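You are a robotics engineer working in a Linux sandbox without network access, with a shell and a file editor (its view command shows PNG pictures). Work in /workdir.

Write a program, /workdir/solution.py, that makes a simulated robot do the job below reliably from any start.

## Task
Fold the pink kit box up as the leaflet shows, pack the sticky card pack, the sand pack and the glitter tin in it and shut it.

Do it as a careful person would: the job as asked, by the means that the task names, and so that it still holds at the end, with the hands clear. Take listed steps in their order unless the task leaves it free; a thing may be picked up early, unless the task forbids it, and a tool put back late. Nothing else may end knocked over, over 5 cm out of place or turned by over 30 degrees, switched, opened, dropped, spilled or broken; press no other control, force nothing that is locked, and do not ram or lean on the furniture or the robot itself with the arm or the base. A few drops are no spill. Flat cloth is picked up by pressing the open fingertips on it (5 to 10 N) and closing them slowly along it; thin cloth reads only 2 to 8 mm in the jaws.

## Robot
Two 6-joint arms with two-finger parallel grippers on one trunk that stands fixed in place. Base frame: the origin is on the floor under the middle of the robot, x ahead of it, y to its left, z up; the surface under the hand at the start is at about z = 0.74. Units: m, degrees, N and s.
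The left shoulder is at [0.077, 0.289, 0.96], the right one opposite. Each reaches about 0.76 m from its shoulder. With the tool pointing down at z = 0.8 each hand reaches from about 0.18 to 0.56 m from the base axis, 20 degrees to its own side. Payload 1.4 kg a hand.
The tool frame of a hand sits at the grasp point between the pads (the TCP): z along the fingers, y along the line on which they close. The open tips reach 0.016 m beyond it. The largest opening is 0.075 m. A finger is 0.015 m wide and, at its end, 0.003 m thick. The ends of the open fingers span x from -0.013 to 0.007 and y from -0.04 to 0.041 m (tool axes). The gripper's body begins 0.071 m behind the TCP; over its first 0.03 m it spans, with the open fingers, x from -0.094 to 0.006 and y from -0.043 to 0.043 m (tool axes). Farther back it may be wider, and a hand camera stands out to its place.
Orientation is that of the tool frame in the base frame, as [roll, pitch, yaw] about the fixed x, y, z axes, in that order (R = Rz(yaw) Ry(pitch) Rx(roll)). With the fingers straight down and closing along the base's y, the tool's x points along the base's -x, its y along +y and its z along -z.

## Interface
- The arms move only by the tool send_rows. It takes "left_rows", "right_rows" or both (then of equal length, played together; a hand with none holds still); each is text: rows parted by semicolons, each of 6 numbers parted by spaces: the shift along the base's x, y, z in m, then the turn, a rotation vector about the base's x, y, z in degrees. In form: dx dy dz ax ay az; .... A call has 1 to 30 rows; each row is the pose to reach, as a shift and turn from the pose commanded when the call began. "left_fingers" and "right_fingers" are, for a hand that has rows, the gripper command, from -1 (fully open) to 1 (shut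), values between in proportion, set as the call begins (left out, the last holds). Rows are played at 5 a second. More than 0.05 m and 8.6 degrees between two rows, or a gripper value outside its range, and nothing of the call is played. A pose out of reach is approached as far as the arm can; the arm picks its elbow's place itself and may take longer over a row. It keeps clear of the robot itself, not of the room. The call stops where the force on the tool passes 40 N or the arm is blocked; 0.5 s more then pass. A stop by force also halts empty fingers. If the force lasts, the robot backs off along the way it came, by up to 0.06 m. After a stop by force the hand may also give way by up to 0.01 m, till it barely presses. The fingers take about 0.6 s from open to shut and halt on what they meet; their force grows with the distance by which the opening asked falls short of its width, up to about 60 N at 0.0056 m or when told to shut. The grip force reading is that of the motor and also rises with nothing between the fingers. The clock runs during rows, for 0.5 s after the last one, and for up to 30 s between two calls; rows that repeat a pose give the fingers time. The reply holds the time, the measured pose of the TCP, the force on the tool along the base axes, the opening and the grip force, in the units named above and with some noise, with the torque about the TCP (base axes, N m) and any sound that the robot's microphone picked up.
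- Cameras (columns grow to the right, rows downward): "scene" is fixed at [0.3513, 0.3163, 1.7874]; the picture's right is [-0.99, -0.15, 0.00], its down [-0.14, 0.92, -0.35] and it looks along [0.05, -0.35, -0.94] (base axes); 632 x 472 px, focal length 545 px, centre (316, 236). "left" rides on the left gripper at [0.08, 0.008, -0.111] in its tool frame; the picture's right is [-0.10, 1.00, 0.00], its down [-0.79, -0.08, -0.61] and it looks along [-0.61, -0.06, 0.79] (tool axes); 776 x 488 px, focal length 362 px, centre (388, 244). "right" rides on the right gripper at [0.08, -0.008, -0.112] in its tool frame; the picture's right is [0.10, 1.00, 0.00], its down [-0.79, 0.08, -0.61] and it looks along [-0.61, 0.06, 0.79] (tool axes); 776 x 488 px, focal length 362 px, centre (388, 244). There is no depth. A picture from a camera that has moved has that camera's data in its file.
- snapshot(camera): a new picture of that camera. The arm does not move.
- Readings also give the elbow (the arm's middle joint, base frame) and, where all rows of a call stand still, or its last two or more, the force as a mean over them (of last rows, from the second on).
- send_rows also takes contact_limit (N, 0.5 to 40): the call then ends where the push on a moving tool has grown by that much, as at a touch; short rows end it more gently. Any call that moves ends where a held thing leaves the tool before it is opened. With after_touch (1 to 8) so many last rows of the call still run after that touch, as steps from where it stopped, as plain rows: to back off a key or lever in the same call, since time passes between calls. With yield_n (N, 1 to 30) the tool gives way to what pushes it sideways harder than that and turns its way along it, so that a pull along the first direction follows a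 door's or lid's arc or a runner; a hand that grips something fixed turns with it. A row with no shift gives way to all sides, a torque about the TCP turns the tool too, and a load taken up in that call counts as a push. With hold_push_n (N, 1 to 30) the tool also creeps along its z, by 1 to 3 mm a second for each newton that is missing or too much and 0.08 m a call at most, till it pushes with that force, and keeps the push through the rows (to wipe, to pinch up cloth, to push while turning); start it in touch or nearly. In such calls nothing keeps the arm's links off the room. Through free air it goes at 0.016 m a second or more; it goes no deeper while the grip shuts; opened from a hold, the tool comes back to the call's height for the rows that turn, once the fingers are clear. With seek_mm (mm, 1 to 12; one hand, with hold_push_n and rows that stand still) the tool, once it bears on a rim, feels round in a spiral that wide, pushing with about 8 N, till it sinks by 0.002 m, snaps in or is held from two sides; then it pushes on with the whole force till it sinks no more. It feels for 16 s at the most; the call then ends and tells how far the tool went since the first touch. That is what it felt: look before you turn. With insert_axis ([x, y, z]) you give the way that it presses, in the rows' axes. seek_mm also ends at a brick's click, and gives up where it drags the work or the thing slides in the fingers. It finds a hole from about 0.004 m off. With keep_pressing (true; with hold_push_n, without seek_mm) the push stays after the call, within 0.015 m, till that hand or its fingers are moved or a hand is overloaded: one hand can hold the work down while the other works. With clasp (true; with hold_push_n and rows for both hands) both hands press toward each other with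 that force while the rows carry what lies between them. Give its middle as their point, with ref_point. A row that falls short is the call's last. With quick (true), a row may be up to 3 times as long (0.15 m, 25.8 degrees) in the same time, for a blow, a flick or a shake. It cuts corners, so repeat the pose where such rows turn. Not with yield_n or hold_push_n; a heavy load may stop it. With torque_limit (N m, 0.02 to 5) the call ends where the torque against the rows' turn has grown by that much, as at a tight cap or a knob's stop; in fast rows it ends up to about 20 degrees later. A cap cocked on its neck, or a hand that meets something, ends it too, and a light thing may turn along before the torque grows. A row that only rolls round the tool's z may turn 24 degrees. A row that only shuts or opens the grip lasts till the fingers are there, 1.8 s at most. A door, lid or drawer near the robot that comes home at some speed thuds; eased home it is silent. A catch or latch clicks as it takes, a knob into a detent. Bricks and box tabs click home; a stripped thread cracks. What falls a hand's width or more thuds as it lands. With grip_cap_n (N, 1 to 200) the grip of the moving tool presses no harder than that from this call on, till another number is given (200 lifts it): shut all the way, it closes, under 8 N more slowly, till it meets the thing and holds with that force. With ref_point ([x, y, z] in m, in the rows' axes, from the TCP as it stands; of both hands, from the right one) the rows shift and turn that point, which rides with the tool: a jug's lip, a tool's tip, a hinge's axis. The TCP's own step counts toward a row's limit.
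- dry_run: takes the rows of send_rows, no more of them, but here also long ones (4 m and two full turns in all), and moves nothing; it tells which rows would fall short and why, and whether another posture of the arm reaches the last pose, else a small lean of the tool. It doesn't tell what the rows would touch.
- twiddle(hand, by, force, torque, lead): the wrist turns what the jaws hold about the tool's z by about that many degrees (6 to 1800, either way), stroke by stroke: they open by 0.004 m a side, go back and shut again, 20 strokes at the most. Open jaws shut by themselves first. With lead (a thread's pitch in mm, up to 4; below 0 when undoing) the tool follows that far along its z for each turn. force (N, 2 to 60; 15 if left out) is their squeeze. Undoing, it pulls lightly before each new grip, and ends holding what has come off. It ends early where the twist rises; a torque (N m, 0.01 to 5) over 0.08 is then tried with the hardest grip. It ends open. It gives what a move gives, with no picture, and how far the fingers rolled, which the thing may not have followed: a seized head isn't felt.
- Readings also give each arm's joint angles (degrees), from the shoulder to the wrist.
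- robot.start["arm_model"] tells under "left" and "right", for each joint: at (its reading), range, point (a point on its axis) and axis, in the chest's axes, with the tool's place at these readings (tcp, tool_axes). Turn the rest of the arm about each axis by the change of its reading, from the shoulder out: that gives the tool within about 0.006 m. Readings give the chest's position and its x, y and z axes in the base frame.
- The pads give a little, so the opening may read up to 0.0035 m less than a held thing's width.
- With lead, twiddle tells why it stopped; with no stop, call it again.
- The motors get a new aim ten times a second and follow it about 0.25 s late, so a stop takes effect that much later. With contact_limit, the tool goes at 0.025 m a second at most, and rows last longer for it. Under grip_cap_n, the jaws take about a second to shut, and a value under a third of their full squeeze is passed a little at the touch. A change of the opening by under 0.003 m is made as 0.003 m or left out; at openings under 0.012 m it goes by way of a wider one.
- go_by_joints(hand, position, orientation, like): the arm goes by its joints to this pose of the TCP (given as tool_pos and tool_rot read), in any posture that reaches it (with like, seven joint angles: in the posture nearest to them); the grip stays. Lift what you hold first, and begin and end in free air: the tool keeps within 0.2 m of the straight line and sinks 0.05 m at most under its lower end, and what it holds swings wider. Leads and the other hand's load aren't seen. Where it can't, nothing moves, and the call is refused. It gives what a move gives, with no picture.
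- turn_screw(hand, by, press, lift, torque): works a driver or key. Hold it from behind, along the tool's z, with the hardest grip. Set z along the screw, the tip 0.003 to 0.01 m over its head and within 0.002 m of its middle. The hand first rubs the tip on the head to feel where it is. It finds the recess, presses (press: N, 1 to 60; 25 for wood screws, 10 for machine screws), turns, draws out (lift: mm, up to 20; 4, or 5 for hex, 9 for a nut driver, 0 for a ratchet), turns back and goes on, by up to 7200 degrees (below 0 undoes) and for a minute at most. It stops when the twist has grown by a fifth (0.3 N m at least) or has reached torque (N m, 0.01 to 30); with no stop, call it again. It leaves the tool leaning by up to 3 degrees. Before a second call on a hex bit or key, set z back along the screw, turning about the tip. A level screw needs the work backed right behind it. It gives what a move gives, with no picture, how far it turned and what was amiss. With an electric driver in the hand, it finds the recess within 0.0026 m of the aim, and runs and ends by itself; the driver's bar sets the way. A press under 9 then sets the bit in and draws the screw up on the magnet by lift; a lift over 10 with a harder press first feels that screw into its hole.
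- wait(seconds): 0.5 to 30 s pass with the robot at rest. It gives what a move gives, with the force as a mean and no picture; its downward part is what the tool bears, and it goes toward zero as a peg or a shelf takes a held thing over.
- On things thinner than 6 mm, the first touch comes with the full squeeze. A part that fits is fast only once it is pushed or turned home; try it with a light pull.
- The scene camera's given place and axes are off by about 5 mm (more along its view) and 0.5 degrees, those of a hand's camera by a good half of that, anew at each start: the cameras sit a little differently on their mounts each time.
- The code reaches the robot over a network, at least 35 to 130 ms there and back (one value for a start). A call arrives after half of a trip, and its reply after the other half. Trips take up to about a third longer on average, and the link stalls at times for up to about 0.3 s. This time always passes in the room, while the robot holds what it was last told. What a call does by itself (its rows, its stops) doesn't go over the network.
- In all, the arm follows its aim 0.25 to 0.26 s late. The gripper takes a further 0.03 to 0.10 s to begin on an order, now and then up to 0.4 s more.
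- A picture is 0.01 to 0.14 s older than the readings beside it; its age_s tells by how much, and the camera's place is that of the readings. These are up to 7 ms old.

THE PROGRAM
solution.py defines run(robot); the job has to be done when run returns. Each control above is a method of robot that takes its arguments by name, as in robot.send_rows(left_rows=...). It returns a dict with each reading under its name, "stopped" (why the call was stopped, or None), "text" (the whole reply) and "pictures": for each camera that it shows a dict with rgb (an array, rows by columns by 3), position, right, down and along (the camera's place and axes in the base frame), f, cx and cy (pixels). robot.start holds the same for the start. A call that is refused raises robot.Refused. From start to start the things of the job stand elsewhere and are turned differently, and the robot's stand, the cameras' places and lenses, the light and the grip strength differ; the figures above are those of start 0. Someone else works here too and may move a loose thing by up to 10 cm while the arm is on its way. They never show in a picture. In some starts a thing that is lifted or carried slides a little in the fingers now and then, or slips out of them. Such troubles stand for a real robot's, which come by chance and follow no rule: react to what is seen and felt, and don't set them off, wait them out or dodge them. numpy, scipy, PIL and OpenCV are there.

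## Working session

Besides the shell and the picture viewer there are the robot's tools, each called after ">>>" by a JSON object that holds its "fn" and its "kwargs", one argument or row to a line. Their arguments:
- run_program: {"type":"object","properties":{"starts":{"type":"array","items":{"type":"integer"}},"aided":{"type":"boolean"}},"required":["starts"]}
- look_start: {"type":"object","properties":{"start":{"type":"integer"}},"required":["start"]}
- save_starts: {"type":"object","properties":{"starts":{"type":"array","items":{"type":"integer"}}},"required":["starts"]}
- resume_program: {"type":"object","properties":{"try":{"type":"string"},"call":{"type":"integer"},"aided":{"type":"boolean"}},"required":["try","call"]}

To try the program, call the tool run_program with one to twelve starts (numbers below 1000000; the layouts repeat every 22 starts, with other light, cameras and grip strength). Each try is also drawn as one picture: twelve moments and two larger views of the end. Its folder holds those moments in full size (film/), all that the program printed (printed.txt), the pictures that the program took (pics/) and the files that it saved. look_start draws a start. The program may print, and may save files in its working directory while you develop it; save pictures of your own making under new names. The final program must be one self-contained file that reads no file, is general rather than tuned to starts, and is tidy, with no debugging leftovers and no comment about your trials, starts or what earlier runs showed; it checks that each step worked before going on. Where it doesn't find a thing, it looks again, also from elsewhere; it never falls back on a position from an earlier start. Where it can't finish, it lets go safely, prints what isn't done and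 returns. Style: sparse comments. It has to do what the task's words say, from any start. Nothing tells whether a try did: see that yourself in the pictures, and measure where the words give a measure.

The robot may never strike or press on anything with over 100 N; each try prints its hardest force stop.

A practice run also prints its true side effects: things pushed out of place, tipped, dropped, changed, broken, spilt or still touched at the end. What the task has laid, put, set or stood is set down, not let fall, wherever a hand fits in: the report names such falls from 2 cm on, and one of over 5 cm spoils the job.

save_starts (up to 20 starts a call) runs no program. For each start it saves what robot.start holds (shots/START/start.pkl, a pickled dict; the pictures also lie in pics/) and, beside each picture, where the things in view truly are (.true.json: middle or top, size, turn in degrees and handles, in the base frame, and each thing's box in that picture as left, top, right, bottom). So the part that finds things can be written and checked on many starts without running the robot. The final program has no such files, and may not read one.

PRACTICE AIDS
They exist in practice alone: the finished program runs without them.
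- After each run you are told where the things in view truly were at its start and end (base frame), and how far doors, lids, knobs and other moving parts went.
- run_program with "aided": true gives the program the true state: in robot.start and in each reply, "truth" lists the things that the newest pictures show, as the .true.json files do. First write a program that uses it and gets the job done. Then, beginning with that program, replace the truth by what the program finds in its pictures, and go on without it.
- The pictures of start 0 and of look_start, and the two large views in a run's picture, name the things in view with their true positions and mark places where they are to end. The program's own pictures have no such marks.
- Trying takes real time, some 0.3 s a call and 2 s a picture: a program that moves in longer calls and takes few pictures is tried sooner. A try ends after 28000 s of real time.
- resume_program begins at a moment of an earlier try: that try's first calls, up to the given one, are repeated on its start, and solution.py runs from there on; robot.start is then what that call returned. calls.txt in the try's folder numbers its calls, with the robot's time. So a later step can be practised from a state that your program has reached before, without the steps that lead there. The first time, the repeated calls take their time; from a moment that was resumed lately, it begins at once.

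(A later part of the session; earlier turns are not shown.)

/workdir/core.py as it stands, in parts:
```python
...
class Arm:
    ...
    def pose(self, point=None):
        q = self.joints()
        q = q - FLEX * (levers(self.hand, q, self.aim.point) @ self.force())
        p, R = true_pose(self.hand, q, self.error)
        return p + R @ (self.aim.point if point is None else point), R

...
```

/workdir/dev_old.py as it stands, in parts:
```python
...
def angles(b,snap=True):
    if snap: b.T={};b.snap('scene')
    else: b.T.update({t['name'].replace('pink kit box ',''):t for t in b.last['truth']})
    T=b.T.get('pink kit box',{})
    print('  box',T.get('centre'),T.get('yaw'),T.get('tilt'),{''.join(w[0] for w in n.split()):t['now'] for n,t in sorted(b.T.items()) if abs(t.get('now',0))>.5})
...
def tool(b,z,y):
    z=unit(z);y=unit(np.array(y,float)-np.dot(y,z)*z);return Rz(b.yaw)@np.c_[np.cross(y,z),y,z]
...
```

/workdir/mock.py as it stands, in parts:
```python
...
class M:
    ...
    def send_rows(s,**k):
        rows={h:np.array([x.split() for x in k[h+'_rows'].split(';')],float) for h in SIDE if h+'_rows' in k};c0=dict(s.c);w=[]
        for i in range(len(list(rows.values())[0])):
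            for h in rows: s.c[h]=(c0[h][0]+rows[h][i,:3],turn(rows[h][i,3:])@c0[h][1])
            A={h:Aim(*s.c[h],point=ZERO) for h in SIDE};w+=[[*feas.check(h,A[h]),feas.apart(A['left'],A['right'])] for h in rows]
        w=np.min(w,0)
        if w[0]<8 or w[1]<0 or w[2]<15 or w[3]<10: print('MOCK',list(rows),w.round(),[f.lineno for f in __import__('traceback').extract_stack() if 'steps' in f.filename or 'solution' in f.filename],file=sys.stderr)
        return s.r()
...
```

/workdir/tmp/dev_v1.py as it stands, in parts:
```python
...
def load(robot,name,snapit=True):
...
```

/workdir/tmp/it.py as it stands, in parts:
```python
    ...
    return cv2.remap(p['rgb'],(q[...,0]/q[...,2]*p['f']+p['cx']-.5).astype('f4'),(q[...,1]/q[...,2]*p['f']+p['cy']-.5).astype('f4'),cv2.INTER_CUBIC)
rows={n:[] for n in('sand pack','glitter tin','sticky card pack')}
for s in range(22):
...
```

View /workdir/tmp/a.png

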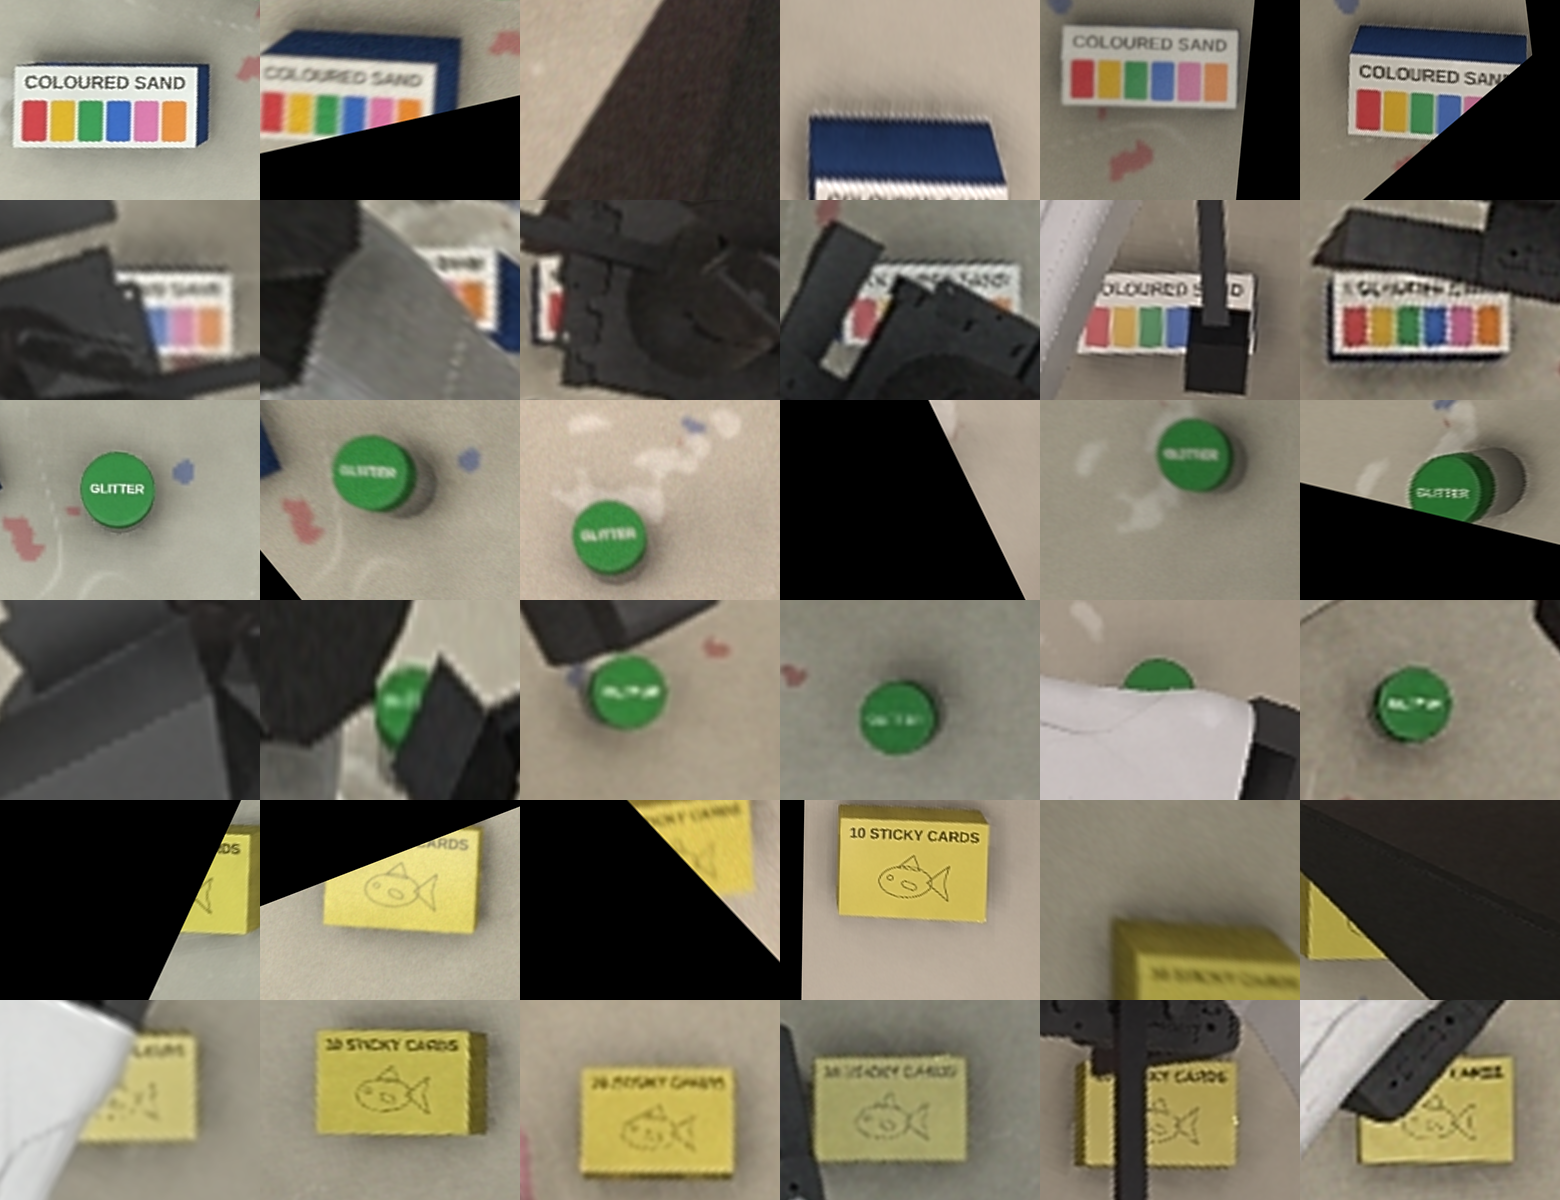

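```bash
cd /workdir; mkdir -p src old; cp core.py model.py poses.py feas.py dev.py steps.py mock.py old/
cat > src/a_arm.py <<'E'
"""Folds the kit box, packs it and shuts it."""
import re
from itertools import product

import cv2
import numpy as np
from scipy.spatial.distance import cdist
from scipy.spatial.transform import Rotation

TABLE = 0.74
X, Y, UP = np.eye(3)
ZERO = np.zeros(3)
DOWN = np.diag([-1., 1, -1])
TIP = np.array([.0015, 0, .014])
SIDE = {'left': 1, 'right': -1}
LIMITS = np.array([[-148, 173], [-88, 118], [16, 175], [-88, 88], [2, 178], [-118, 118.]])
STIFFNESS = np.array([4.4, 7.1, 4.4, .39, .33, .18])
FRICTION = np.array([.08, .24, .14, .45, .55, .62])
FLEX = np.array([.01, .028, .01, .44, .43, .1])
FLANGE = np.array([[0, 0, 1.], [0, 1, 0], [-1, 0, 0]])
# An arm's errors: joint offsets, base shift, base tilt, link lengths, sag, camera shift, camera turn.
ERROR_MEAN = np.r_[0, .65, -.1, 0, 0, 0, 0, 0, -3.3, 0, -1, -1.7, -1.4, -.5, 0, .28, .05, .44, .43, 0, np.zeros(6)]
ERROR_SD = np.r_[1, .5, .5, 2, 2, 2.5, 10, 6, 3, .15, .2, .8, .8, .6, .01, .1, .1, .15, .15, .05, [2.7] * 3, [.25] * 3]


class Failed(Exception):
    pass


class Slipped(Failed):
    pass


def sin(a):
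    return np.sin(np.radians(a))


def cos(a):
    return np.cos(np.radians(a))


def atan2(y, x):
    return np.degrees(np.arctan2(y, x))


def wrap(a):
    return (a + 180) % 360 - 180


def norm(v):
    return np.sqrt(np.sum(np.square(v), -1))


def unit(v):
    return np.asarray(v, float) / (norm(v)[..., None] + 1e-12)


def dot(a, b):
    return np.sum(a * b, -1)


def turn(v):
    return cv2.Rodrigues(np.radians(np.asarray(v, float)))[0]


def turn_of(R):
    return np.degrees(Rotation.from_matrix(R).as_rotvec())


def rot_x(a):
    return turn([a, 0, 0])


def rot_y(a):
    return turn([0, a, 0])


def rot_z(a):
    return turn([0, 0, a])


def frame(z, x):
    """Tool axes with the fingers along z and the camera's side towards x."""
    z = unit(z)
    x = unit(x - np.dot(x, z) * z)
    return np.array([x, np.cross(z, x), z]).T


def pad(sign, gap):
    """The tip of one finger, in the tool's axes."""
    return TIP + Y * np.sign(sign) * gap / 2000


def arm_base(hand):
    return np.array([.06, .3 * SIDE[hand], .96])


def chain(hand, q, link=ZERO):
    """The joints' points and axes, and the tool's pose."""
    s, base = SIDE[hand], arm_base(hand)
    R0 = rot_z(-s * q[0])
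    shoulder = base + R0[:, 0] * .02
    R1 = R0 @ rot_y(q[1])
    elbow = shoulder + R1[:, 2] * (.264 + link[0])
    R2 = R1 @ rot_y(q[2] - 90)
    fore = elbow + R2 @ [.245 + link[1], 0, .06 + .24 * link[1]]
    R3 = R2 @ rot_y(q[3])
    wrist = fore + R3[:, 0] * (.074 + link[2])
    R4 = R3 @ rot_z(s * (q[4] - 90))
    R5 = R4 @ rot_x(-s * q[5])
    points = np.array([base, shoulder, elbow, fore, wrist, wrist])
    axes = np.array([-s * UP, R0[:, 1], R0[:, 1], R0[:, 1], s * R3[:, 2], -s * R4[:, 0]])
    return points, axes, wrist + R5 @ [.1663, 0, -.044], R5 @ FLANGE


def inverse(hand, p, R):
    s = SIDE[hand]
    w = p - .1663 * R[:, 2] - .044 * R[:, 0] - arm_base(hand)
    yaw = atan2(w[1], w[0])
    z = rot_z(-yaw) @ R[:, 2]
    pitch, swing = atan2(-z[2], z[0]), atan2(z[1], np.hypot(z[0], z[2]))
    M = (rot_z(yaw) @ rot_y(pitch) @ rot_z(swing)).T @ R @ FLANGE.T
    r, u = np.hypot(w[0], w[1]) - .02 - .074 * cos(pitch), w[2] + .074 * sin(pitch)
    upper, fore = .264, np.hypot(.245, .06)
    c = (r * r + u * u - upper ** 2 - fore ** 2) / (2 * upper * fore)
    if abs(c) > 1:
        return None
    bend = np.degrees(np.arccos(c))
    shoulder = atan2(r, u) - atan2(fore * sin(bend), upper + fore * c)
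    elbow = bend + atan2(.06, .245)
    return np.array([-s * yaw, shoulder, elbow, pitch - shoulder - elbow + 90, 90 + s * swing,
                     -s * atan2(M[2, 1], M[1, 1])])


def levers(hand, q, point):
    """The joints' torques for each newton at a point of the tool."""
    points, axes, p, R = chain(hand, q)
    return np.cross(axes, p + R @ point - points)


def gravity(hand, q):
    P, A, p, R = chain(hand, q)
    masses = [(1.47, (P[1] + P[2]) / 2), (.98, (P[2] + P[3]) / 2),
              (.47, P[3] + (P[4] - P[3]) * .676 + SIDE[hand] * A[4] * .03),
              (.4, P[4] + R[:, 2] * .01), (.7, p - R @ [.035, 0, .09])]
    torque = np.zeros(6)
    for j, (mass, centre) in enumerate(masses, 2):
        d = centre - P[:j]
        torque[:j] -= 9.81 * mass * (A[:j, 0] * d[:, 1] - A[:j, 1] * d[:, 0])
    return torque / [1, 10, 5, 1, 1, 1]


def true_pose(hand, q, error):
    p, R = chain(hand, q + error[:6] + error[14:20] * gravity(hand, q), error[11:14] / 1000)[2:]
    tilt = turn([error[9], error[10], 0])
    return arm_base(hand) + tilt @ (p - arm_base(hand)) + error[6:9] / 1000, tilt @ R


def camera_mount(hand, error):
    s = SIDE[hand]
    axes = frame([-.6088, -.0596 * s, .791], np.array([-.0974 * s, .9952, 0]))
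    return np.array([.0803, .0078 * s, -.1119]) + error[20:23] / 1000, turn(error[23:26]) @ axes


def camera_pose(hand, q, error):
    (p, R), (at, axes) = true_pose(hand, q, error), camera_mount(hand, error)
    return p + R @ at, R @ axes


def hand_balls():
    """Balls that fill a hand: x, y, z, radius, and the finger that each moves with."""
    balls = []
    for z, r in ((12.5, 3.5), (6, 3.5), (-1, 4), (-9, 4.5), (-19, 6), (-32, 8), (-46, 11), (-60, 12)):
        edge = np.interp(z, [-71, -55, 9, 15], [-80, -60, -13, -5])
        for x in np.linspace(edge + r, 7 - r, 2 + int((7 - edge - 2 * r) / (1.7 * r))):
            balls += [(x, s * (r - 2 * (r < 5)), z, r, s) for s in (1, -1)]
    balls += [(x, y, -86, 18, 0) for x in np.linspace(-79, -9, 4) for y in np.linspace(-30, 30, 4)]
    balls += [(-44, 0, z, 35, 0) for z in (-115, -150, -190)]
    balls += [(20, 0, -128, 10, 0), (38, 0, -128, 10, 0), (56, 0, -126, 10, 0), (88, 0, -121, 33, 0)]
    return np.array(balls) / [1000, 1000, 1000, 1000, 1]


HAND = hand_balls()
FINGERS = int(np.sum(HAND[:, 4] != 0))
RADII = np.r_[HAND[:, 3], [.04] * 7, [.048] * 6]


def body(hand, q, p, R, gap):
    """The middles of the balls that fill the hand and the arm."""
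    joints = chain(hand, q)[0]
    t = np.linspace(0, 1, 6)[:, None]
    return np.vstack([p + (HAND[:, :3] + np.outer(HAND[:, 4], Y) * gap / 2000) @ R.T, joints[4],
                      joints[3] + (joints[2] - joints[3]) * t, joints[2] + (joints[1] - joints[2]) * t])


def apart(one, other):
    return np.min(cdist(one, other) - RADII[:, None] - RADII)


def room(points):
    """For each ball, its distance from the robot's stand, its trunk and the leaflet's end of the table."""
    x, y, z = points.T
    stand = np.maximum(x - .18, z - .92)
    trunk = np.maximum(x - .14, abs(y) - .16)
    return np.min([stand, trunk, .73 - x], 0) - RADII


class Aim:
    """A pose for a point of the tool, and the force and torque that it is to exert there."""

    def __init__(self, p, R, force=ZERO, point=TIP, torque=ZERO):
        self.p, self.R, self.point = np.array(p, float), R, np.array(point, float)
        self.force, self.torque = np.array(force, float), np.array(torque, float)

    def tcp(self):
        return self.p - self.R @ self.point

    def moved(self, shift=ZERO, force=ZERO):
        return Aim(self.p + shift, self.R, force, self.point)

    def lifted(self, mm):
        return self.moved(UP * mm / 1000)

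    def back(self, mm):
        return self.moved(-self.R[:, 2] * mm / 1000)

    def pressing(self, newtons):
        return self.moved(force=-UP * newtons)

    def rows_to(self, end, step):
        p = self.tcp() + self.R @ end.point
        rows = max(norm(end.p - p) / step, norm(end.tcp() - self.tcp()) / .04,
                   norm(turn_of(end.R @ self.R.T)) / 6.5, norm(end.force - self.force) / 5)
        return max(1, int(np.ceil(rows - 1e-3)))

    def towards(self, end, rows):
        p, v = self.tcp() + self.R @ end.point, turn_of(end.R @ self.R.T)
        return [Aim(p + (end.p - p) * t, turn(v * t) @ self.R, self.force + (end.force - self.force) * t, end.point,
                    self.torque + (end.torque - self.torque) * t) for t in np.arange(1, rows + 1) / rows]


class Arm:
    """Works in true poses, and leads the soft joints by their friction and their load."""

    def __init__(self, link, hand):
        self.link, self.hand = link, hand
        self.error = ERROR_MEAN.copy()
        self.command = self.reading()
        self.forget()

    def forget(self):
        self.wanted, self.lead = self.joints(), np.zeros(6)
        self.aim = Aim(*true_pose(self.hand, self.wanted, self.error), point=ZERO)

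    def reading(self):
        last = self.link.last
        return (np.array(last[self.hand + '_tool_pos'], float),
                Rotation.from_euler('xyz', last[self.hand + '_tool_rot'], degrees=True).as_matrix())

    def joints(self):
        coarse = np.delete(self.link.last[self.hand + '_joint angles'], 2)
        fine = inverse(self.hand, *self.reading())
        return fine if fine is not None and abs(fine - coarse).max() < 1 else coarse

    def gap(self):
        return self.link.last[self.hand + '_finger_gap'] * 1000

    def force(self):
        """The force that the tool exerts, from how far the joints trail their command."""
        q, commanded = self.joints(), inverse(self.hand, *self.command)
        if commanded is None:
            return ZERO
        A = levers(self.hand, q, self.aim.point) / (STIFFNESS * FRICTION)[:, None]
        return np.linalg.lstsq(A, (commanded - q - self.lead) / FRICTION, rcond=None)[0]

    def flexed(self):
        q = self.joints()
        return q - FLEX * (levers(self.hand, q, self.aim.point) @ self.force()) * (norm(self.aim.force) > 1)

    def where(self):
        p, R = true_pose(self.hand, self.flexed(), self.error)
        return p + R @ self.aim.point

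    def body(self, q=None, gap=None):
        q = self.flexed() if q is None else q
        return body(self.hand, q, *true_pose(self.hand, q, self.error), self.gap() if gap is None else gap)

    def joints_for(self, aim, rounds=3):
        p, R = aim.tcp(), aim.R
        for _ in range(rounds):
            q = inverse(self.hand, p, R)
            if q is None:
                return None
            at, axes = true_pose(self.hand, q, self.error)
            p, R = p + aim.tcp() - at, aim.R @ axes.T @ R
        return inverse(self.hand, p, R)

    def solve(self, aim):
        q = self.joints_for(aim, 2)
        if q is None or np.any(q < LIMITS[:, 0]) or np.any(q > LIMITS[:, 1]):
            self.forget()
            raise Failed('a pose is out of the %s hand\'s reach' % self.hand)
        return q

    def posed(self, aim, gap=30):
        q = self.joints_for(aim, 1)
        return (None, None) if q is None else (q, body(self.hand, q, aim.tcp(), aim.R, gap))

    def ease(self, aims, gap=30, beside=None):
        """How well the poses keep from the joints' limits, the room and the other arm; under 0 they fail."""
        worst = 99
        for aim in aims:
            q, points = self.posed(aim, gap)
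            if q is None:
                return -99
            worst = min(worst, np.min(q - LIMITS[:, 0]) - 2, np.min(LIMITS[:, 1] - q) - 2, q[2] - 22,
                        500 * np.min(room(points)), 1000 * np.min((points[:, 2] - RADII)[FINGERS:] - TABLE),
                        99 if beside is None else 500 * apart(points, beside) - 5)
            if worst < -10:
                break
        return worst

    def loaded(self, q, aim):
        torque = levers(self.hand, q, aim.point) @ aim.force + chain(self.hand, q)[1] @ aim.torque
        return chain(self.hand, q + self.lead + torque * (1 / STIFFNESS + FLEX))[2:]

    def plan(self, end, rows):
        poses = []
        for self.aim in self.aim.towards(end, rows):
            q = self.solve(self.aim)
            self.lead = np.clip(self.lead + 2 * (q - self.wanted), -FRICTION, FRICTION)
            self.wanted = q
            poses.append(self.loaded(q, self.aim))
        return poses

    def move(self, *aims, step=.04, grip=None, **options):
        poses = [pose for aim in aims for pose in self.plan(aim, self.aim.rows_to(aim, step))]
        self.link.play({self: poses}, {self: grip}, **options)

    def settle(self):
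        bias = np.zeros(6)
        for _ in range(2):
            miss = self.wanted - self.joints()
            if norm(np.radians(miss) @ levers(self.hand, self.wanted, self.aim.point)) < .0007:
                break
            off = abs(miss) > .3 * FRICTION
            same = off & (self.lead * miss > .9 * FRICTION * abs(miss))
            bias += np.clip(miss, -FRICTION, FRICTION) * same
            self.lead = np.where(off, FRICTION * np.sign(miss), self.lead)
            self.link.play({self: [self.loaded(self.wanted + bias, self.aim)]})

    def grip(self, gap, **options):
        self.link.play({self: [self.command] * 3}, {self: gap}, **options)

    def follow(self, route, aim, grip=None, **options):
        poses = []
        for q in route:
            start, self.wanted = self.wanted, q
            self.lead = np.clip(2 * (q - start), -FRICTION, FRICTION)
            reach = norm(chain(self.hand, q)[2] - chain(self.hand, start)[2])
            rows = int(max(abs(q - start).max() / 6.5, reach / .04)) + 1
            poses += poses[-1:] + [chain(self.hand, start + (q - start) * t + self.lead)[2:]
                                   for t in np.arange(1, rows + 1) / rows]
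        self.aim = aim
        self.link.play({self: poses}, {self: grip}, **options)


class Link:
    """Sends commanded poses to the robot as rows."""

    def __init__(self, robot):
        self.robot, self.last, self.sounds = robot, robot.start, ''

    def wait(self, seconds):
        self.heard(self.robot.wait(seconds=seconds))

    def heard(self, reply):
        self.last = reply
        self.sounds += str(reply.get('heard') or '')

    def play(self, paths, grips=None, holding=False, **options):
        """Unless the hand is to be holding something, it goes on where a thing leaves the fingers."""
        paths = {arm: self.divided([arm.command] + path) for arm, path in paths.items()}
        while any(paths.values()):
            count = min(30, max(map(len, paths.values())))
            call = dict(options)
            for arm, path in paths.items():
                part = (path + (path[-1:] or [arm.command]) * count)[:count]
                p0, R0 = arm.command
                call[arm.hand + '_rows'] = '; '.join(
                    '%.5f %.5f %.5f %.3f %.3f %.3f' % (*(p - p0), *turn_of(R @ R0.T)) for p, R in part)
                if (grips or {}).get(arm) is not None:
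                    call[arm.hand + '_fingers'] = float(np.clip(1 - grips[arm] / 37.5, -1, 1))
                arm.command = part[-1]
            self.heard(self.robot.send_rows(**call))
            stopped = self.last['stopped'] or ''
            if not stopped and 'short by' not in self.last['text']:
                paths = {arm: path[count:] for arm, path in paths.items()}
                continue
            ends = {arm: arm.command for arm in paths}
            for arm in paths:
                arm.command = arm.reading()
            row = re.search(r'row (\d+)', stopped)
            if 'left the tool' in stopped and row and not holding:
                paths = {arm: self.divided([arm.command] + (path[int(row.group(1)):] or [ends[arm]]))
                         for arm, path in paths.items()}
                continue
            for arm in paths:
                if not stopped:
                    self.anchor(arm)
                arm.forget()
            raise (Slipped if 'left the tool' in stopped else Failed)(stopped or 'the arm fell short of a pose')

    def anchor(self, arm):
        """Makes the commanded pose known again."""
        p, R = arm.reading()
        self.heard(self.robot.go_by_joints(
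            hand=arm.hand, position=list(p + UP * .01), orientation=list(self.last[arm.hand + '_tool_rot']),
            like=list(self.last[arm.hand + '_joint angles'])))
        arm.command = p + UP * .01, R

    @staticmethod
    def divided(poses):
        out = []
        for (p0, R0), (p1, R1) in zip(poses, poses[1:]):
            v = turn_of(R1 @ R0.T)
            rows = int(max(norm(p1 - p0) / .048, norm(v) / 8.3)) + 1
            out += [(p0 + (p1 - p0) * k / rows, turn(v * k / rows) @ R0) for k in range(1, rows + 1)]
        return out

    def together(self, one, other, pairs, step=.04, grip=None):
        paths = {one: [], other: []}
        for a, b in pairs:
            rows = max(one.aim.rows_to(a, step), other.aim.rows_to(b, step))
            paths[one] += one.plan(a, rows)
            paths[other] += other.plan(b, rows)
        self.play(paths, {one: grip})
E
cat > src/b_box.py <<'E'


# The blank, in mm: x across, y from the front wall to the lid, z from the middle of the card.
CARD = 2.4
NAME = {-1: 'left ', 1: 'right '}


def mirrored(half):
    return half + [(-x, y) for x, y in half[::-1]]


def blank():
    """For each panel: its parent, a point on its crease, the way that it extends, and its outline."""
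    panels = {
        'base': (None, (0, 0), (0, 1), mirrored([(76.5, -69), (76.5, 69)])),
        'front wall': ('base', (0, -69), (0, -1), mirrored([(77.5, -114), (77.5, -69)])),
        'wall top': ('front wall', (0, -114), (0, -1), mirrored([(73.5, -121), (73.5, -114)])),
        'inner wall': ('wall top', (0, -121), (0, -1),
                       mirrored([(22, -163.4), (25, -166.4), (57, -166.4), (60, -163.4), (70.6, -163.4), (73.5, -121)])),
        'back wall': ('base', (0, 69), (0, 1), mirrored([(76.5, 69), (76.5, 114)])),
        'lid': ('back wall', (0, 114), (0, 1), mirrored([(72.2, 114), (72.2, 242)])),
        'lid flap': ('lid', (0, 242), (0, 1), mirrored([(66.8, 242), (55.4, 277.8)]))}
    for s, name in NAME.items():
        for panel, parent, crease, way, outline in (
                ('side', 'base', (76.5, 0), (1, 0), [(76.5, -66), (121.1, -66), (121.1, 66), (76.5, 66)]),
                ('front ear', name + 'side', (100, -66), (0, -1),
                 [(79.5, -66), (79.5, -124.1), (109.2, -124.1), (119.3, -103.8), (119.3, -66)]),
                ('back ear', name + 'side', (100, 66), (0, 1),
                 [(119.3, 66), (119.3, 97.8), (109.2, 117.6), (79.5, 117.6), (79.5, 66)]),
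                ('lid wing', 'lid', (72.2, 178), (1, 0),
                 [(72.2, 119), (78, 120.6), (85.8, 125.3), (93.8, 134.1), (101.7, 146.2), (108.7, 160.3),
                  (108.7, 220.3), (72.2, 234.5)])):
            panels[name + panel] = (parent, (s * crease[0], crease[1]), (s * way[0], way[1]),
                                    [(s * x, y) for x, y in outline[::s]])
    return {name: (parent, np.r_[crease, 0.], np.r_[way, 0.], np.c_[outline, np.zeros(len(outline))])
            for name, (parent, crease, way, outline) in panels.items()}


PANELS = blank()
INDEX = {name: k for k, name in enumerate(PANELS)}
CREASES = list(PANELS)[1:]


def lineage(panel):
    return [] if panel is None else lineage(PANELS[panel][0]) + [panel]


def bounds():
    """Each panel's convex hull, as lines."""
    lines = np.tile([0, 0, -1e3], (len(PANELS), 10, 1))
    for k, (_, _, _, outline) in enumerate(PANELS.values()):
        corners = cv2.convexHull(outline[:, :2].astype('f4'))[:, 0]
        out = unit((np.roll(corners, -1, 0) - corners)[:, ::-1] * [1, -1])
        lines[k, :len(out)] = np.c_[out, -dot(out, corners)]
    return lines


def rim_points():
    """Points along the panels' rims: the panel, the point, the way out, and whether the card is cut there."""
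    rows = []
    for name, (_, _, _, outline) in PANELS.items():
        creases = [panel[1:3] for other, panel in PANELS.items() if panel[0] and name in (other, panel[0])]
        for a, b in zip(outline, np.roll(outline, -1, 0)):
            count = int((norm(b - a) - 2) / 5)
            for p in a + (b - a) * (np.arange(count)[:, None] + .5) / max(count, 1):
                cut = all(abs(dot(p - crease, way)) > .1 for crease, way in creases)
                rows.append((INDEX[name], p / 1000, np.cross(unit(b - a), UP), cut))
    return [np.array(column) for column in zip(*rows)]


BOUNDS = bounds()
RIM_PANEL, RIM_POINT, RIM_OUT, RIM_CUT = rim_points()
MOVES = np.array([[crease in lineage(panel) for crease in CREASES] for panel in PANELS])


class Box:
    """The pose of the box and the angles of its creases."""

    def __init__(self, centre, R, angles=None):
        self.centre, self.R = np.array(centre, float), R
        self.angles = dict(dict.fromkeys(CREASES, 0.), **(angles or {}))

    @staticmethod
    def lying(x, y, yaw, angles=None):
        return Box([x, y, TABLE + CARD / 2000], rot_z(yaw), angles)

    def yaw(self):
        return atan2(self.R[1, 0], self.R[0, 0])

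    def level(self):
        return Box.lying(*self.centre[:2], self.yaw(), self.angles)

    def bent(self, angles):
        return Box(self.centre, self.R, dict(self.angles, **angles))

    def tipped(self, panel, angle):
        """The box turned up about the crease of a panel that stays where it is."""
        crease, way = PANELS[panel][1:3]
        R = self.R @ turn(np.cross(UP, way) * angle)
        return Box(self.centre + (self.R - R) @ crease / 1000, R, self.angles).bent({panel: self.angles[panel] + angle})

    def folded(self, panel, p, R):
        crease, way = PANELS[panel][1:3]
        axes = R @ turn(np.array([way[1], -way[0], 0]) * self.angles[panel])
        return p + (R - axes) @ crease / 1000, axes

    def place(self, panel):
        return (self.centre, self.R) if panel == 'base' else self.folded(panel, *self.place(PANELS[panel][0]))

    def places(self):
        places = {'base': (self.centre, self.R)}
        for panel in CREASES:
            places[panel] = self.folded(panel, *places[PANELS[panel][0]])
        return [np.array(column) for column in zip(*places.values())]

    def at(self, point, panel='base'):
        p, R = self.place(panel)
        return p + np.asarray(point, float) @ R.T / 1000

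    def local(self, p):
        return (p - self.centre) @ self.R * 1000

    def outlines(self):
        return [p + panel[3] @ R.T / 1000 for p, R, panel in zip(*self.places(), PANELS.values())]

    def aim(self, point, axes, panel='base', force=ZERO, tip=TIP):
        return Aim(self.at(point, panel), self.place(panel)[1] @ axes, self.R @ np.array(force, float), tip)

    def distance(self, points):
        p, R = self.places()
        local = (points - p[:, None]) @ R * 1000
        beside = np.max(local[..., :2] @ BOUNDS[..., :2].transpose(0, 2, 1) + BOUNDS[:, None, :, 2], -1)
        return np.min(np.hypot(beside.clip(0), local[..., 2]), 0) / 1000

    def hit(self, origin, rays):
        """How far along each ray it meets each panel."""
        p, R = self.places()
        start, way = (origin - p)[:, None] @ R, rays @ R
        t = -start[..., 2] / (way[..., 2] + 1e-12)
        at = (start + t[..., None] * way)[..., :2] * 1000
        inside = np.max(at @ BOUNDS[..., :2].transpose(0, 2, 1) + BOUNDS[:, None, :, 2], -1) < 0
        return np.where(inside & (t > 0), t, np.inf)
E
cat > src/c_eye.py <<'E'


PINK = .17
# The items: length, width, height, the height of their coloured side, and their print as colour patches.
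SAND, CARDS, TIN = 'sand pack', 'sticky card pack', 'glitter tin'
ITEMS = {
    SAND: ((88, 40, 18), 18, (-.17, .3), [(0, 0, 88, 40, (0, .03))] + [
        (x, -7, 11.5, 20, tint) for x, tint in zip(np.linspace(-34, 34, 6), (
            (.36, -.06), (.05, -.3), (-.3, -.1), (-.12, .27), (.14, .08), (.2, -.2)))]),
    CARDS: ((76, 52, 16), 16, (0, -.22), [(0, 0, 76, 52, (0, -.22))]),
    TIN: ((37, 37, 19), 5, (-.33, -.17), [(0, 0, 37, 37, (-.33, -.17))])}


class View:
    """A picture with its camera's pose, balanced on the table's colour, and with the robot masked out."""

    def __init__(self, picture, position, axes, robot, radii, balance=None):
        self.f, self.middle = picture['f'], np.array([picture['cx'], picture['cy']]) - .5
        self.position, self.axes = position, axes
        rgb = cv2.GaussianBlur(np.asarray(picture['rgb'], 'f4'), (0, 0), .6) + 6
        self.light = rgb.sum(-1)
        self.free = np.ones(self.light.shape, 'f4')
        for at, depth, r in zip(*self.project(robot), radii):
            if depth > r and norm(at) < 5000:
                stretch = np.hypot(1, min(norm(at - self.middle) / self.f, 1.3))
                cv2.circle(self.free, tuple(int(v) for v in at), int(self.f * (r + .002) * stretch / depth + 3), 0, -1)
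        self.balance = self.table_colour(rgb) if balance is None else balance
        rgb = rgb / self.balance.astype('f4')
        rgb /= rgb.sum(-1, keepdims=True) + .12
        self.pink = rgb @ np.array([1, -1.6, .6], 'f4') / PINK
        self.tint = rgb @ np.array([[1, -.5], [-1, -.5], [0, 1]], 'f4')

    def table_colour(self, rgb):
        spots = self.project(np.array(list(product(np.linspace(.27, .68, 60), np.linspace(-.4, .4, 90), [TABLE]))))[0]
        colours = self.read(rgb, spots[None])[0][self.read(self.free, spots[None])[0] > .99]
        if len(colours) < 50:
            return np.array([170., 160, 145])
        pink = colours @ [1, -1.6, .6] / colours.sum(1)
        return np.median(colours[pink <= np.percentile(pink, 10) + .04], 0)

    def project(self, points):
        q = (points - self.position) @ self.axes
        return q[..., :2] / np.maximum(q[..., 2:], 1e-3) * self.f + self.middle, q[..., 2]

    def rays(self, pixels):
        return np.c_[(pixels - self.middle) / self.f, np.ones(len(pixels))] @ self.axes.T

    @staticmethod
    def read(image, pixels):
        return cv2.remap(image, pixels.clip(-9, 9999).astype('f4'), None, cv2.INTER_LINEAR)

    def from_above(self, image, centre, half, pitch, z):
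        """The image as it lies on a level plane, with rows along y and columns along x."""
        x, y = np.meshgrid(*[centre[k] + np.arange(-int(half[k] / pitch), int(half[k] / pitch) + 1) * pitch for k in (0, 1)])
        pixels = self.project(np.dstack([x, y, np.full(x.shape, z)]))[0]
        free = self.read(self.free, pixels)
        return self.read(image, pixels) * (free if image.ndim == 2 else free[..., None]), np.dstack([x, y])

    def shadow(self, points, z):
        """Where points are seen on a level plane."""
        return (self.position + (points - self.position) * ((z - self.position[2]) / np.minimum(
            points[:, 2] - self.position[2], -.02))[:, None])[:, :2]


def paint(canvas, points, value):
    corners = np.round((points + canvas.shape[0] // 2) * 16).astype('i4')
    cv2.fillConvexPoly(canvas, cv2.convexHull(corners), value, shift=4)


def best_match(image, grid, templates, method):
    """The best score, place and key among the templates."""
    found = []
    for key, template in templates:
        h = template.shape[0] // 2
        scores = cv2.matchTemplate(cv2.copyMakeBorder(image, h, h, h, h, cv2.BORDER_CONSTANT), template, method)
        k = np.unravel_index(np.argmax(scores), scores.shape)
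        found.append((scores[k], grid[k], key))
    return max(found, key=lambda match: match[0])


def search_box(view, box, reach, yaws):
    """Finds the box's pose by its pink shape."""
    pitch = .003
    image, grid = view.from_above(np.clip(2.5 * view.pink - 1, -1, 1), box.centre, (reach + .3, reach + .3), pitch, TABLE)

    def template(yaw):
        canvas = np.zeros((241, 241), 'f4')
        for outline in Box.lying(*box.centre[:2], yaw, box.angles).outlines():
            paint(canvas, (view.shadow(outline, TABLE) - box.centre[:2]) / pitch, 1)
        return canvas
    _, at, yaw = best_match(image, grid, [(yaw, template(yaw)) for yaw in yaws], cv2.TM_CCORR)
    return Box.lying(*at, yaw, box.angles)


def footprint(name, x, y, yaw):
    length, width, _ = ITEMS[name][0]
    return patch_outline(name, 0, 0, length, width) @ rot_z(yaw).T / 1000 + [x, y, TABLE]


def patch_outline(name, x, y, length, width):
    if name == TIN:
        return np.array([(cos(a), sin(a), 0) for a in range(0, 360, 15)]) * length / 2
    return np.array([(x + a * length / 2, y + b * width / 2, 0) for a, b in ((1, 1), (-1, 1), (-1, -1), (1, -1))])


def search_item(view, name, centre, reach, floor=TABLE):
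    """Finds an item by its colours; gives x, y and yaw, or None."""
    (length, width, height), skirt, side_tint, patches = ITEMS[name]
    z = floor + height / 1000
    tint = view.tint * (view.pink < .5)[..., None] if floor > TABLE and name != SAND else view.tint
    yaws = [0] if name == TIN else np.arange(0, 360 if name == SAND else 180, 10)

    def template(yaw, pitch):
        canvas = np.zeros((2 * int((np.hypot(length, width) / 2000 + .015) / pitch * 1.0) + 1,) * 2 + (2,), 'f4')
        fine = cv2.resize(canvas, None, fx=3, fy=3)
        top = footprint(name, *centre, yaw) + UP * (z - TABLE)
        paint(fine, (view.shadow(np.vstack([top, top - UP * skirt / 1000]), z) - centre) / pitch * 3, side_tint)
        for *patch, colour in patches:
            paint(fine, (patch_outline(name, *patch) @ rot_z(yaw).T)[:, :2] / 1000 / pitch * 3, colour)
        return cv2.resize(fine, canvas.shape[:2], interpolation=cv2.INTER_AREA)
    for pitch in (.002, .001, .0006):
        image, grid = view.from_above(tint, centre, np.add(reach, (.06, .06)), pitch, z)
        templates = {yaw: template(yaw, pitch) for yaw in yaws}
        _, centre, yaw = best_match(image, grid, templates.items(), cv2.TM_CCORR)
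        reach, yaws = .008, [0] if name == TIN else yaw + np.linspace(-1, 1, 9) * pitch * 4000
    model = templates[yaw]
    half = (model.shape[0] // 2 + .5) * pitch
    inside = norm(model) > .01
    seen, model = view.from_above(tint, centre, (half, half), pitch, z)[0][inside], model[inside]
    strength, likeness = np.sum(seen * model) / np.sum(model ** 2), np.sum(unit(seen.ravel()) * unit(model.ravel()))
    return (*centre, yaw) if strength > .33 and likeness > .72 else None


class Rims:
    """The rims of the panels that a view should show, where pink ends or a cut edge crosses it."""

    def __init__(self, box, view, chosen=slice(None)):
        p, R = box.places()
        panel, cut = RIM_PANEL[chosen], RIM_CUT[chosen]
        point = p[panel] + (R[panel] @ RIM_POINT[chosen, :, None])[..., 0]
        out, up = (R[panel] @ RIM_OUT[chosen, :, None])[..., 0], R[panel][..., 2]
        pixel, depth = view.project(point)
        along, outwards, upwards = (view.project(point + v * .0012)[0] - pixel for v in (np.cross(up, out), out, up))
        normal = unit(along)[:, ::-1] * [1, -1]
        normal *= np.where(dot(outwards, normal) < 0, -1, 1)[:, None]
        half = abs(dot(upwards, normal))
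        band = cut & (dot(view.position - point, out) > 0)
        inner = np.where(band, -half, half)
        probes = np.vstack([pixel + normal * s[:, None] for s in (inner.clip(max=0) - 2, half + 2.5, 0 * half)])
        before, beyond, through = np.split(box.hit(view.position, view.rays(probes)), 3, 1)
        before, beyond = np.isfinite(before).any(0), np.isfinite(beyond).any(0)
        through[panel, np.arange(len(panel))] = np.inf
        use = (depth > .04) & (through.min(0) > depth - .002) & (view.read(view.free, pixel[None])[0] > .99)
        use &= (before != beyond) | (before & band & (half > .45))
        use &= norm(along) > .3 * view.f * .0012 / depth.clip(.01)
        thin = before & beyond & (half < 1.2)
        self.view = view
        self.panel, self.point, self.pixel, self.normal = panel[use], point[use], pixel[use], normal[use]
        self.drops, self.rises = before[use, None], beyond[use, None]
        self.inner, self.outer = np.where(thin, -1.2, inner)[use, None], np.where(thin, 1.2, half)[use, None]
        slope = np.c_[self.normal, -dot(self.normal, self.pixel - view.middle) / view.f]
        self.slope = slope @ view.axes.T * view.f / depth[use, None]

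    def response(self, shifts):
        """How much each rim's pattern is seen at each shift across it."""
        if not len(self.pixel):
            return np.zeros((0, len(shifts)))

        def at(image, offset):
            return self.view.read(image, self.pixel[:, None] + self.normal[:, None] * (offset + shifts)[..., None])
        pink, free = self.view.pink, self.view.free
        drop = (at(pink, self.inner - 1.2) - at(pink, self.inner + 1.2)).clip(0, 1)
        rise = (at(pink, self.outer + 1.2) - at(pink, self.outer - 1.2)).clip(0, 1)
        both = np.sqrt(drop * rise) * 1.3
        seen = at(free, self.inner - 1.2) * at(free, self.outer + 1.2) > .99
        return np.where(self.drops & self.rises, both, np.where(self.drops, drop, rise)) * seen

    def offsets(self, reach):
        shifts = np.arange(-np.ceil(reach.max(initial=3)) - 2, reach.max(initial=3) + 2.1, .5)
        response = self.response(shifts)
        k = np.argmax(response * np.exp(-.5 * (shifts / reach[:, None]) ** 4), 1)
        peak = response[np.arange(len(k)), k]
        weight = (response - .6 * peak[:, None]).clip(0) * (abs(shifts - shifts[k, None]) < 2.3)
        return weight @ shifts / (weight.sum(1) + 1e-9), (peak > .2) & (abs(shifts[k]) < reach * 1.3)

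    def matched(self, within=1.5):
        return self.response(np.arange(-within, within + .1, .75)).max(1, initial=0) > .2

    def rates(self, box):
        """Pixels for each mm and degree of the box, of its creases and of the camera."""
        def turning(centre):
            return np.cross(self.point - centre, self.slope) * np.pi / 180
        p, R = box.places()
        creases = [turning(p[k] + R[k] @ crease / 1000) @ R[k] @ np.cross(way, UP)
                   for k, (_, crease, way, _) in enumerate(PANELS.values()) if k]
        return (np.c_[self.slope / 1000, turning(box.centre), np.transpose(creases) * MOVES[self.panel]],
                -np.c_[self.slope / 1000, turning(self.view.position)])


def fit_box(guess, views, box_sd, view_sd, rounds=8):
    """Fits the box and the cameras to the rims in the views; gives the box, the changes and their information."""
    sd = np.concatenate([box_sd] + list(view_sd))
    poses = [(view.position, view.axes) for view in views]
    x, box, size = np.zeros(len(sd)), guess, len(box_sd)
    for k in range(rounds):
        rows, misses, weights = [], [], []
        for n, view in enumerate(views):
            rims = Rims(box, view)
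            J = np.zeros((len(rims.pixel), len(sd)))
            J[:, :size], J[:, size + 6 * n:size + 6 * n + 6] = rims.rates(box)
            reach = np.maximum(np.minimum(2.2 * norm(J * sd), 45) * .62 ** k, 2.5)
            offset, found = rims.offsets(reach)
            rows, misses, weights = rows + [J[found]], misses + [offset[found]], weights + [reach[found]]
        J, miss, scale = np.vstack(rows), np.concatenate(misses), np.maximum(np.concatenate(weights) / 5, .7)
        step = np.zeros(len(sd))
        for loose in (4, 2, 1, 1):
            weight = 1 / (1 + ((miss - J @ step) / scale / loose) ** 2) / (2 * scale) ** 2
            information = J.T @ (J * weight[:, None])
            step = np.linalg.solve(information + np.diag(sd ** -2), J.T @ (weight * miss) - x / sd ** 2)
        x += step
        box = Box(guess.centre + x[:3] / 1000, turn(x[3:6]) @ guess.R,
                  {name: guess.angles[name] + change for name, change in zip(CREASES, x[6:size])})
        for view, (position, axes), change in zip(views, poses, x[size:].reshape(-1, 6)):
            view.position, view.axes = position + change[:3] / 1000, turn(change[3:]) @ axes
    return box, x, information


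def agreement(box, views):
    """For each panel, how many of its rim points the views should show, and how many they do."""
    shown, matched = np.zeros((2, len(PANELS)))
    for view in views:
        rims = Rims(box, view)
        shown += np.bincount(rims.panel, minlength=len(PANELS))
        matched += np.bincount(rims.panel, rims.matched(), len(PANELS))
    return shown, matched


def search_crease(box, views, crease, angles):
    chosen = MOVES[RIM_PANEL, CREASES.index(crease)]

    def score(angle):
        return sum(np.sum(Rims(box.bent({crease: angle}), view, chosen).matched(2.25) - .45) for view in views)
    return box.bent({crease: max(angles, key=score)})
E
cat > build.py <<'E'
import glob,sys
def text(): return ''.join(open(f).read() for f in sorted(glob.glob('/workdir/src/[a-z]_*.py')))
if __name__=='__main__':
    open('/workdir/kit.py','w').write(text())
    if 'final' in sys.argv: open('/workdir/solution.py','w').write(text())
E
python3 build.py; cat > tmp/t1.py <<'E'
import sys;sys.path.insert(0,'/workdir')
from kit import *
import pickle,json,time
np.set_printoptions(precision=1,suppress=True,linewidth=200)
class Rb:pass
for s in range(22):
    r=Rb();S=r.start=pickle.load(open('shots/%d/start.pkl'%s,'rb'));link=Link(r);A=[Arm(link,h) for h in SIDE]
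    p=S['pictures']['scene'];T={t['name']:t for t in json.load(open('shots/%d/pics/000_scene.true.json'%s))['things']}
    t0=time.time();v=View(p,np.array(p['position']),Rotation.from_matrix(np.c_[p['right'],p['down'],p['along']]).as_matrix(),np.vstack([a.body() for a in A]),np.r_[RADII,RADII])
    b=search_box(v,Box.lying(.43,0,0),.25,np.arange(0,360,5));t1=time.time()
    b,x,H=fit_box(b,[v],np.r_[5,5,.01,.01,.01,3,[.01]*14],[np.r_[[.1]*3,[.01]*3]]);sh,m=agreement(b,[v]);t2=time.time()
    t=T['pink kit box'];o=''
    for n in ITEMS:
        f=search_item(v,n,np.array([.45,0]),np.array([.25,.5]));o+=' | '+(str(np.r_[(np.array(f[:2])-T[n]['centre'][:2])*1000,wrap(f[2]-T[n]['yaw'])]) if f and n in T else str(f))
    print(s,(b.centre-t['centre'])[:2]*1000,'%.1f'%wrap(b.yaw()-t['yaw']),int(sh.sum()),int(m.sum()),'pink %.2f'%np.median(v.pink[v.pink>.5]),v.balance.round(),'%.1f %.1f %.1f'%(t1-t0,t2-t1,time.time()-t2),o)
    if s==5: cv2.imwrite('tmp/a.png',cv2.resize(np.hstack([p['rgb'][...,::-1]*(.5+.5*v.free[...,None]),np.dstack([v.pink.clip(0,1.5)*170]*3)]),None,fx=1.2,fy=1.2))
E
python3 tmp/t1.py
```

```text
0 [-10.9 -14. ] -0.6 193 191 pink 0.63 [188. 193. 178.] 0.5 0.1 1.4  | [ -8.4 -13.    0. ] | None | None
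1 [ 1.4 -6.9] 0.1 174 169 pink 0.65 [183. 170. 152.] 0.6 0.1 1.4  | [ 2.4 -9.   0. ] | [ 0. -7. -1.] | None
2 [-1.3  8.2] -0.0 168 143 pink 0.68 [164. 158. 140.] 0.5 0.1 1.3  | [-1.  7.  1.] | [-1.4  9.4  3. ] | None
3 [-10.    4.2] -0.4 230 226 pink 0.66 [171. 154. 130.] 0.5 0.1 1.3  | [-8.  4. -1.] | None | None
4 [-13.5   2.9] -0.0 208 195 pink 0.66 [181. 161. 137.] 0.5 0.1 1.3  | None | [-10.   3.   3.] | [-16.   -0.6 115. ]
5 [ -7.1 -12.1] 0.6 165 158 pink 0.67 [185. 167. 144.] 0.6 0.1 1.3  | None | [ -3.4 -11.    0. ] | [ -8. -15. -71.]
6 [-0.4  6. ] -0.0 216 200 pink 0.68 [155. 150. 131.] 0.5 0.1 1.4  | [0.  4.6 0. ] | [-2.   7.4  1. ] | [  1.    4.6 -86. ]
7 [12.8  2.7] -0.0 243 240 pink 0.66 [177. 159. 135.] 0.5 0.1 1.4  | [12.  -0.4  1. ] | [  20.    10.6 -166. ] | [  10.    1. -137.]
8 [ 5.4 -8.7] -0.1 253 250 pink 0.64 [170. 157. 138.] 0.5 0.1 1.3  | [ 4. -9.  0.] | [  6.   -7.4 179. ] | None
9 [-6.8  3.7] 0.1 203 201 pink 0.64 [170. 165. 151.] 0.5 0.1 1.3  | None | [-4.4  3.6  0. ] | None
10 [3.8 5.8] -0.5 213 172 pink 0.69 [139. 134. 122.] 0.5 0.1 1.3  | None | None | [  3.6   5.6 159. ]
11 [ 0.5 -2.4] 0.5 204 170 pink 0.69 [144. 143. 132.] 0.5 0.1 1.3  | [-2.  -1.4  1. ] | None | None
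12 [ 5.7 -2.5] -0.3 198 196 pink 0.66 [181. 176. 162.] 0.5 0.1 1.3  | None | [   3.6   -3.  -176. ] | [  4.   -2.6 -13. ]
13 [-8.   1.6] 0.4 256 256 pink 0.64 [172. 164. 149.] 0.5 0.1 1.3  | [-8.   0.6  0. ] | None | [ -9.   1. -86.]
14 [ 1.1 -0.7] -0.2 219 213 pink 0.67 [173. 163. 137.] 0.5 0.1 1.3  | [2. 1. 0.] | [  -1.   -1. -180.] | [   2.     0.6 -155. ]
15 [ 3.4 -7.1] -0.2 235 233 pink 0.67 [157. 151. 141.] 0.5 0.1 1.3  | [ 5. -7. -1.] | [  3.   -7.4 179. ] | [  4.4  -6.  -92. ]
16 [-1.7  7.6] -0.1 195 190 pink 0.65 [170. 163. 145.] 0.5 0.1 1.3  | None | None | None
17 [ 5.7 -7.9] -0.4 204 200 pink 0.65 [161. 156. 139.] 0.5 0.1 1.3  | None | [   6.   -7. -180.] | None
18 [-10.   -2.4] -0.2 180 171 pink 0.65 [179. 167. 146.] 0.5 0.1 1.3  | None | [  -9.    -2.4 -180. ] | [-11.   -2.6 -32. ]
19 [-1.3 10.7] -0.1 200 198 pink 0.67 [138. 137. 123.] 0.5 0.1 1.3  | None | [ -2.    6.4 178. ] | [ -1.6  10.4 136. ]
20 [-6.6  3.1] 0.1 217 177 pink 0.67 [153. 141. 125.] 0.5 0.1 1.3  | None | None | None
21 [-0.9 -6.4] -0.2 169 143 pink 0.67 [159. 149. 131.] 0.5 0.1 1.3  | [-3.6 -7.   0. ] | [   0.  -10. -175.] | [ -2.6  -8.6 -59. ][ WARN:0@11.780] global loadsave.cpp:1063 imwrite_ Unsupported depth image for selected encoder is fallbacked to CV_8U.
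```

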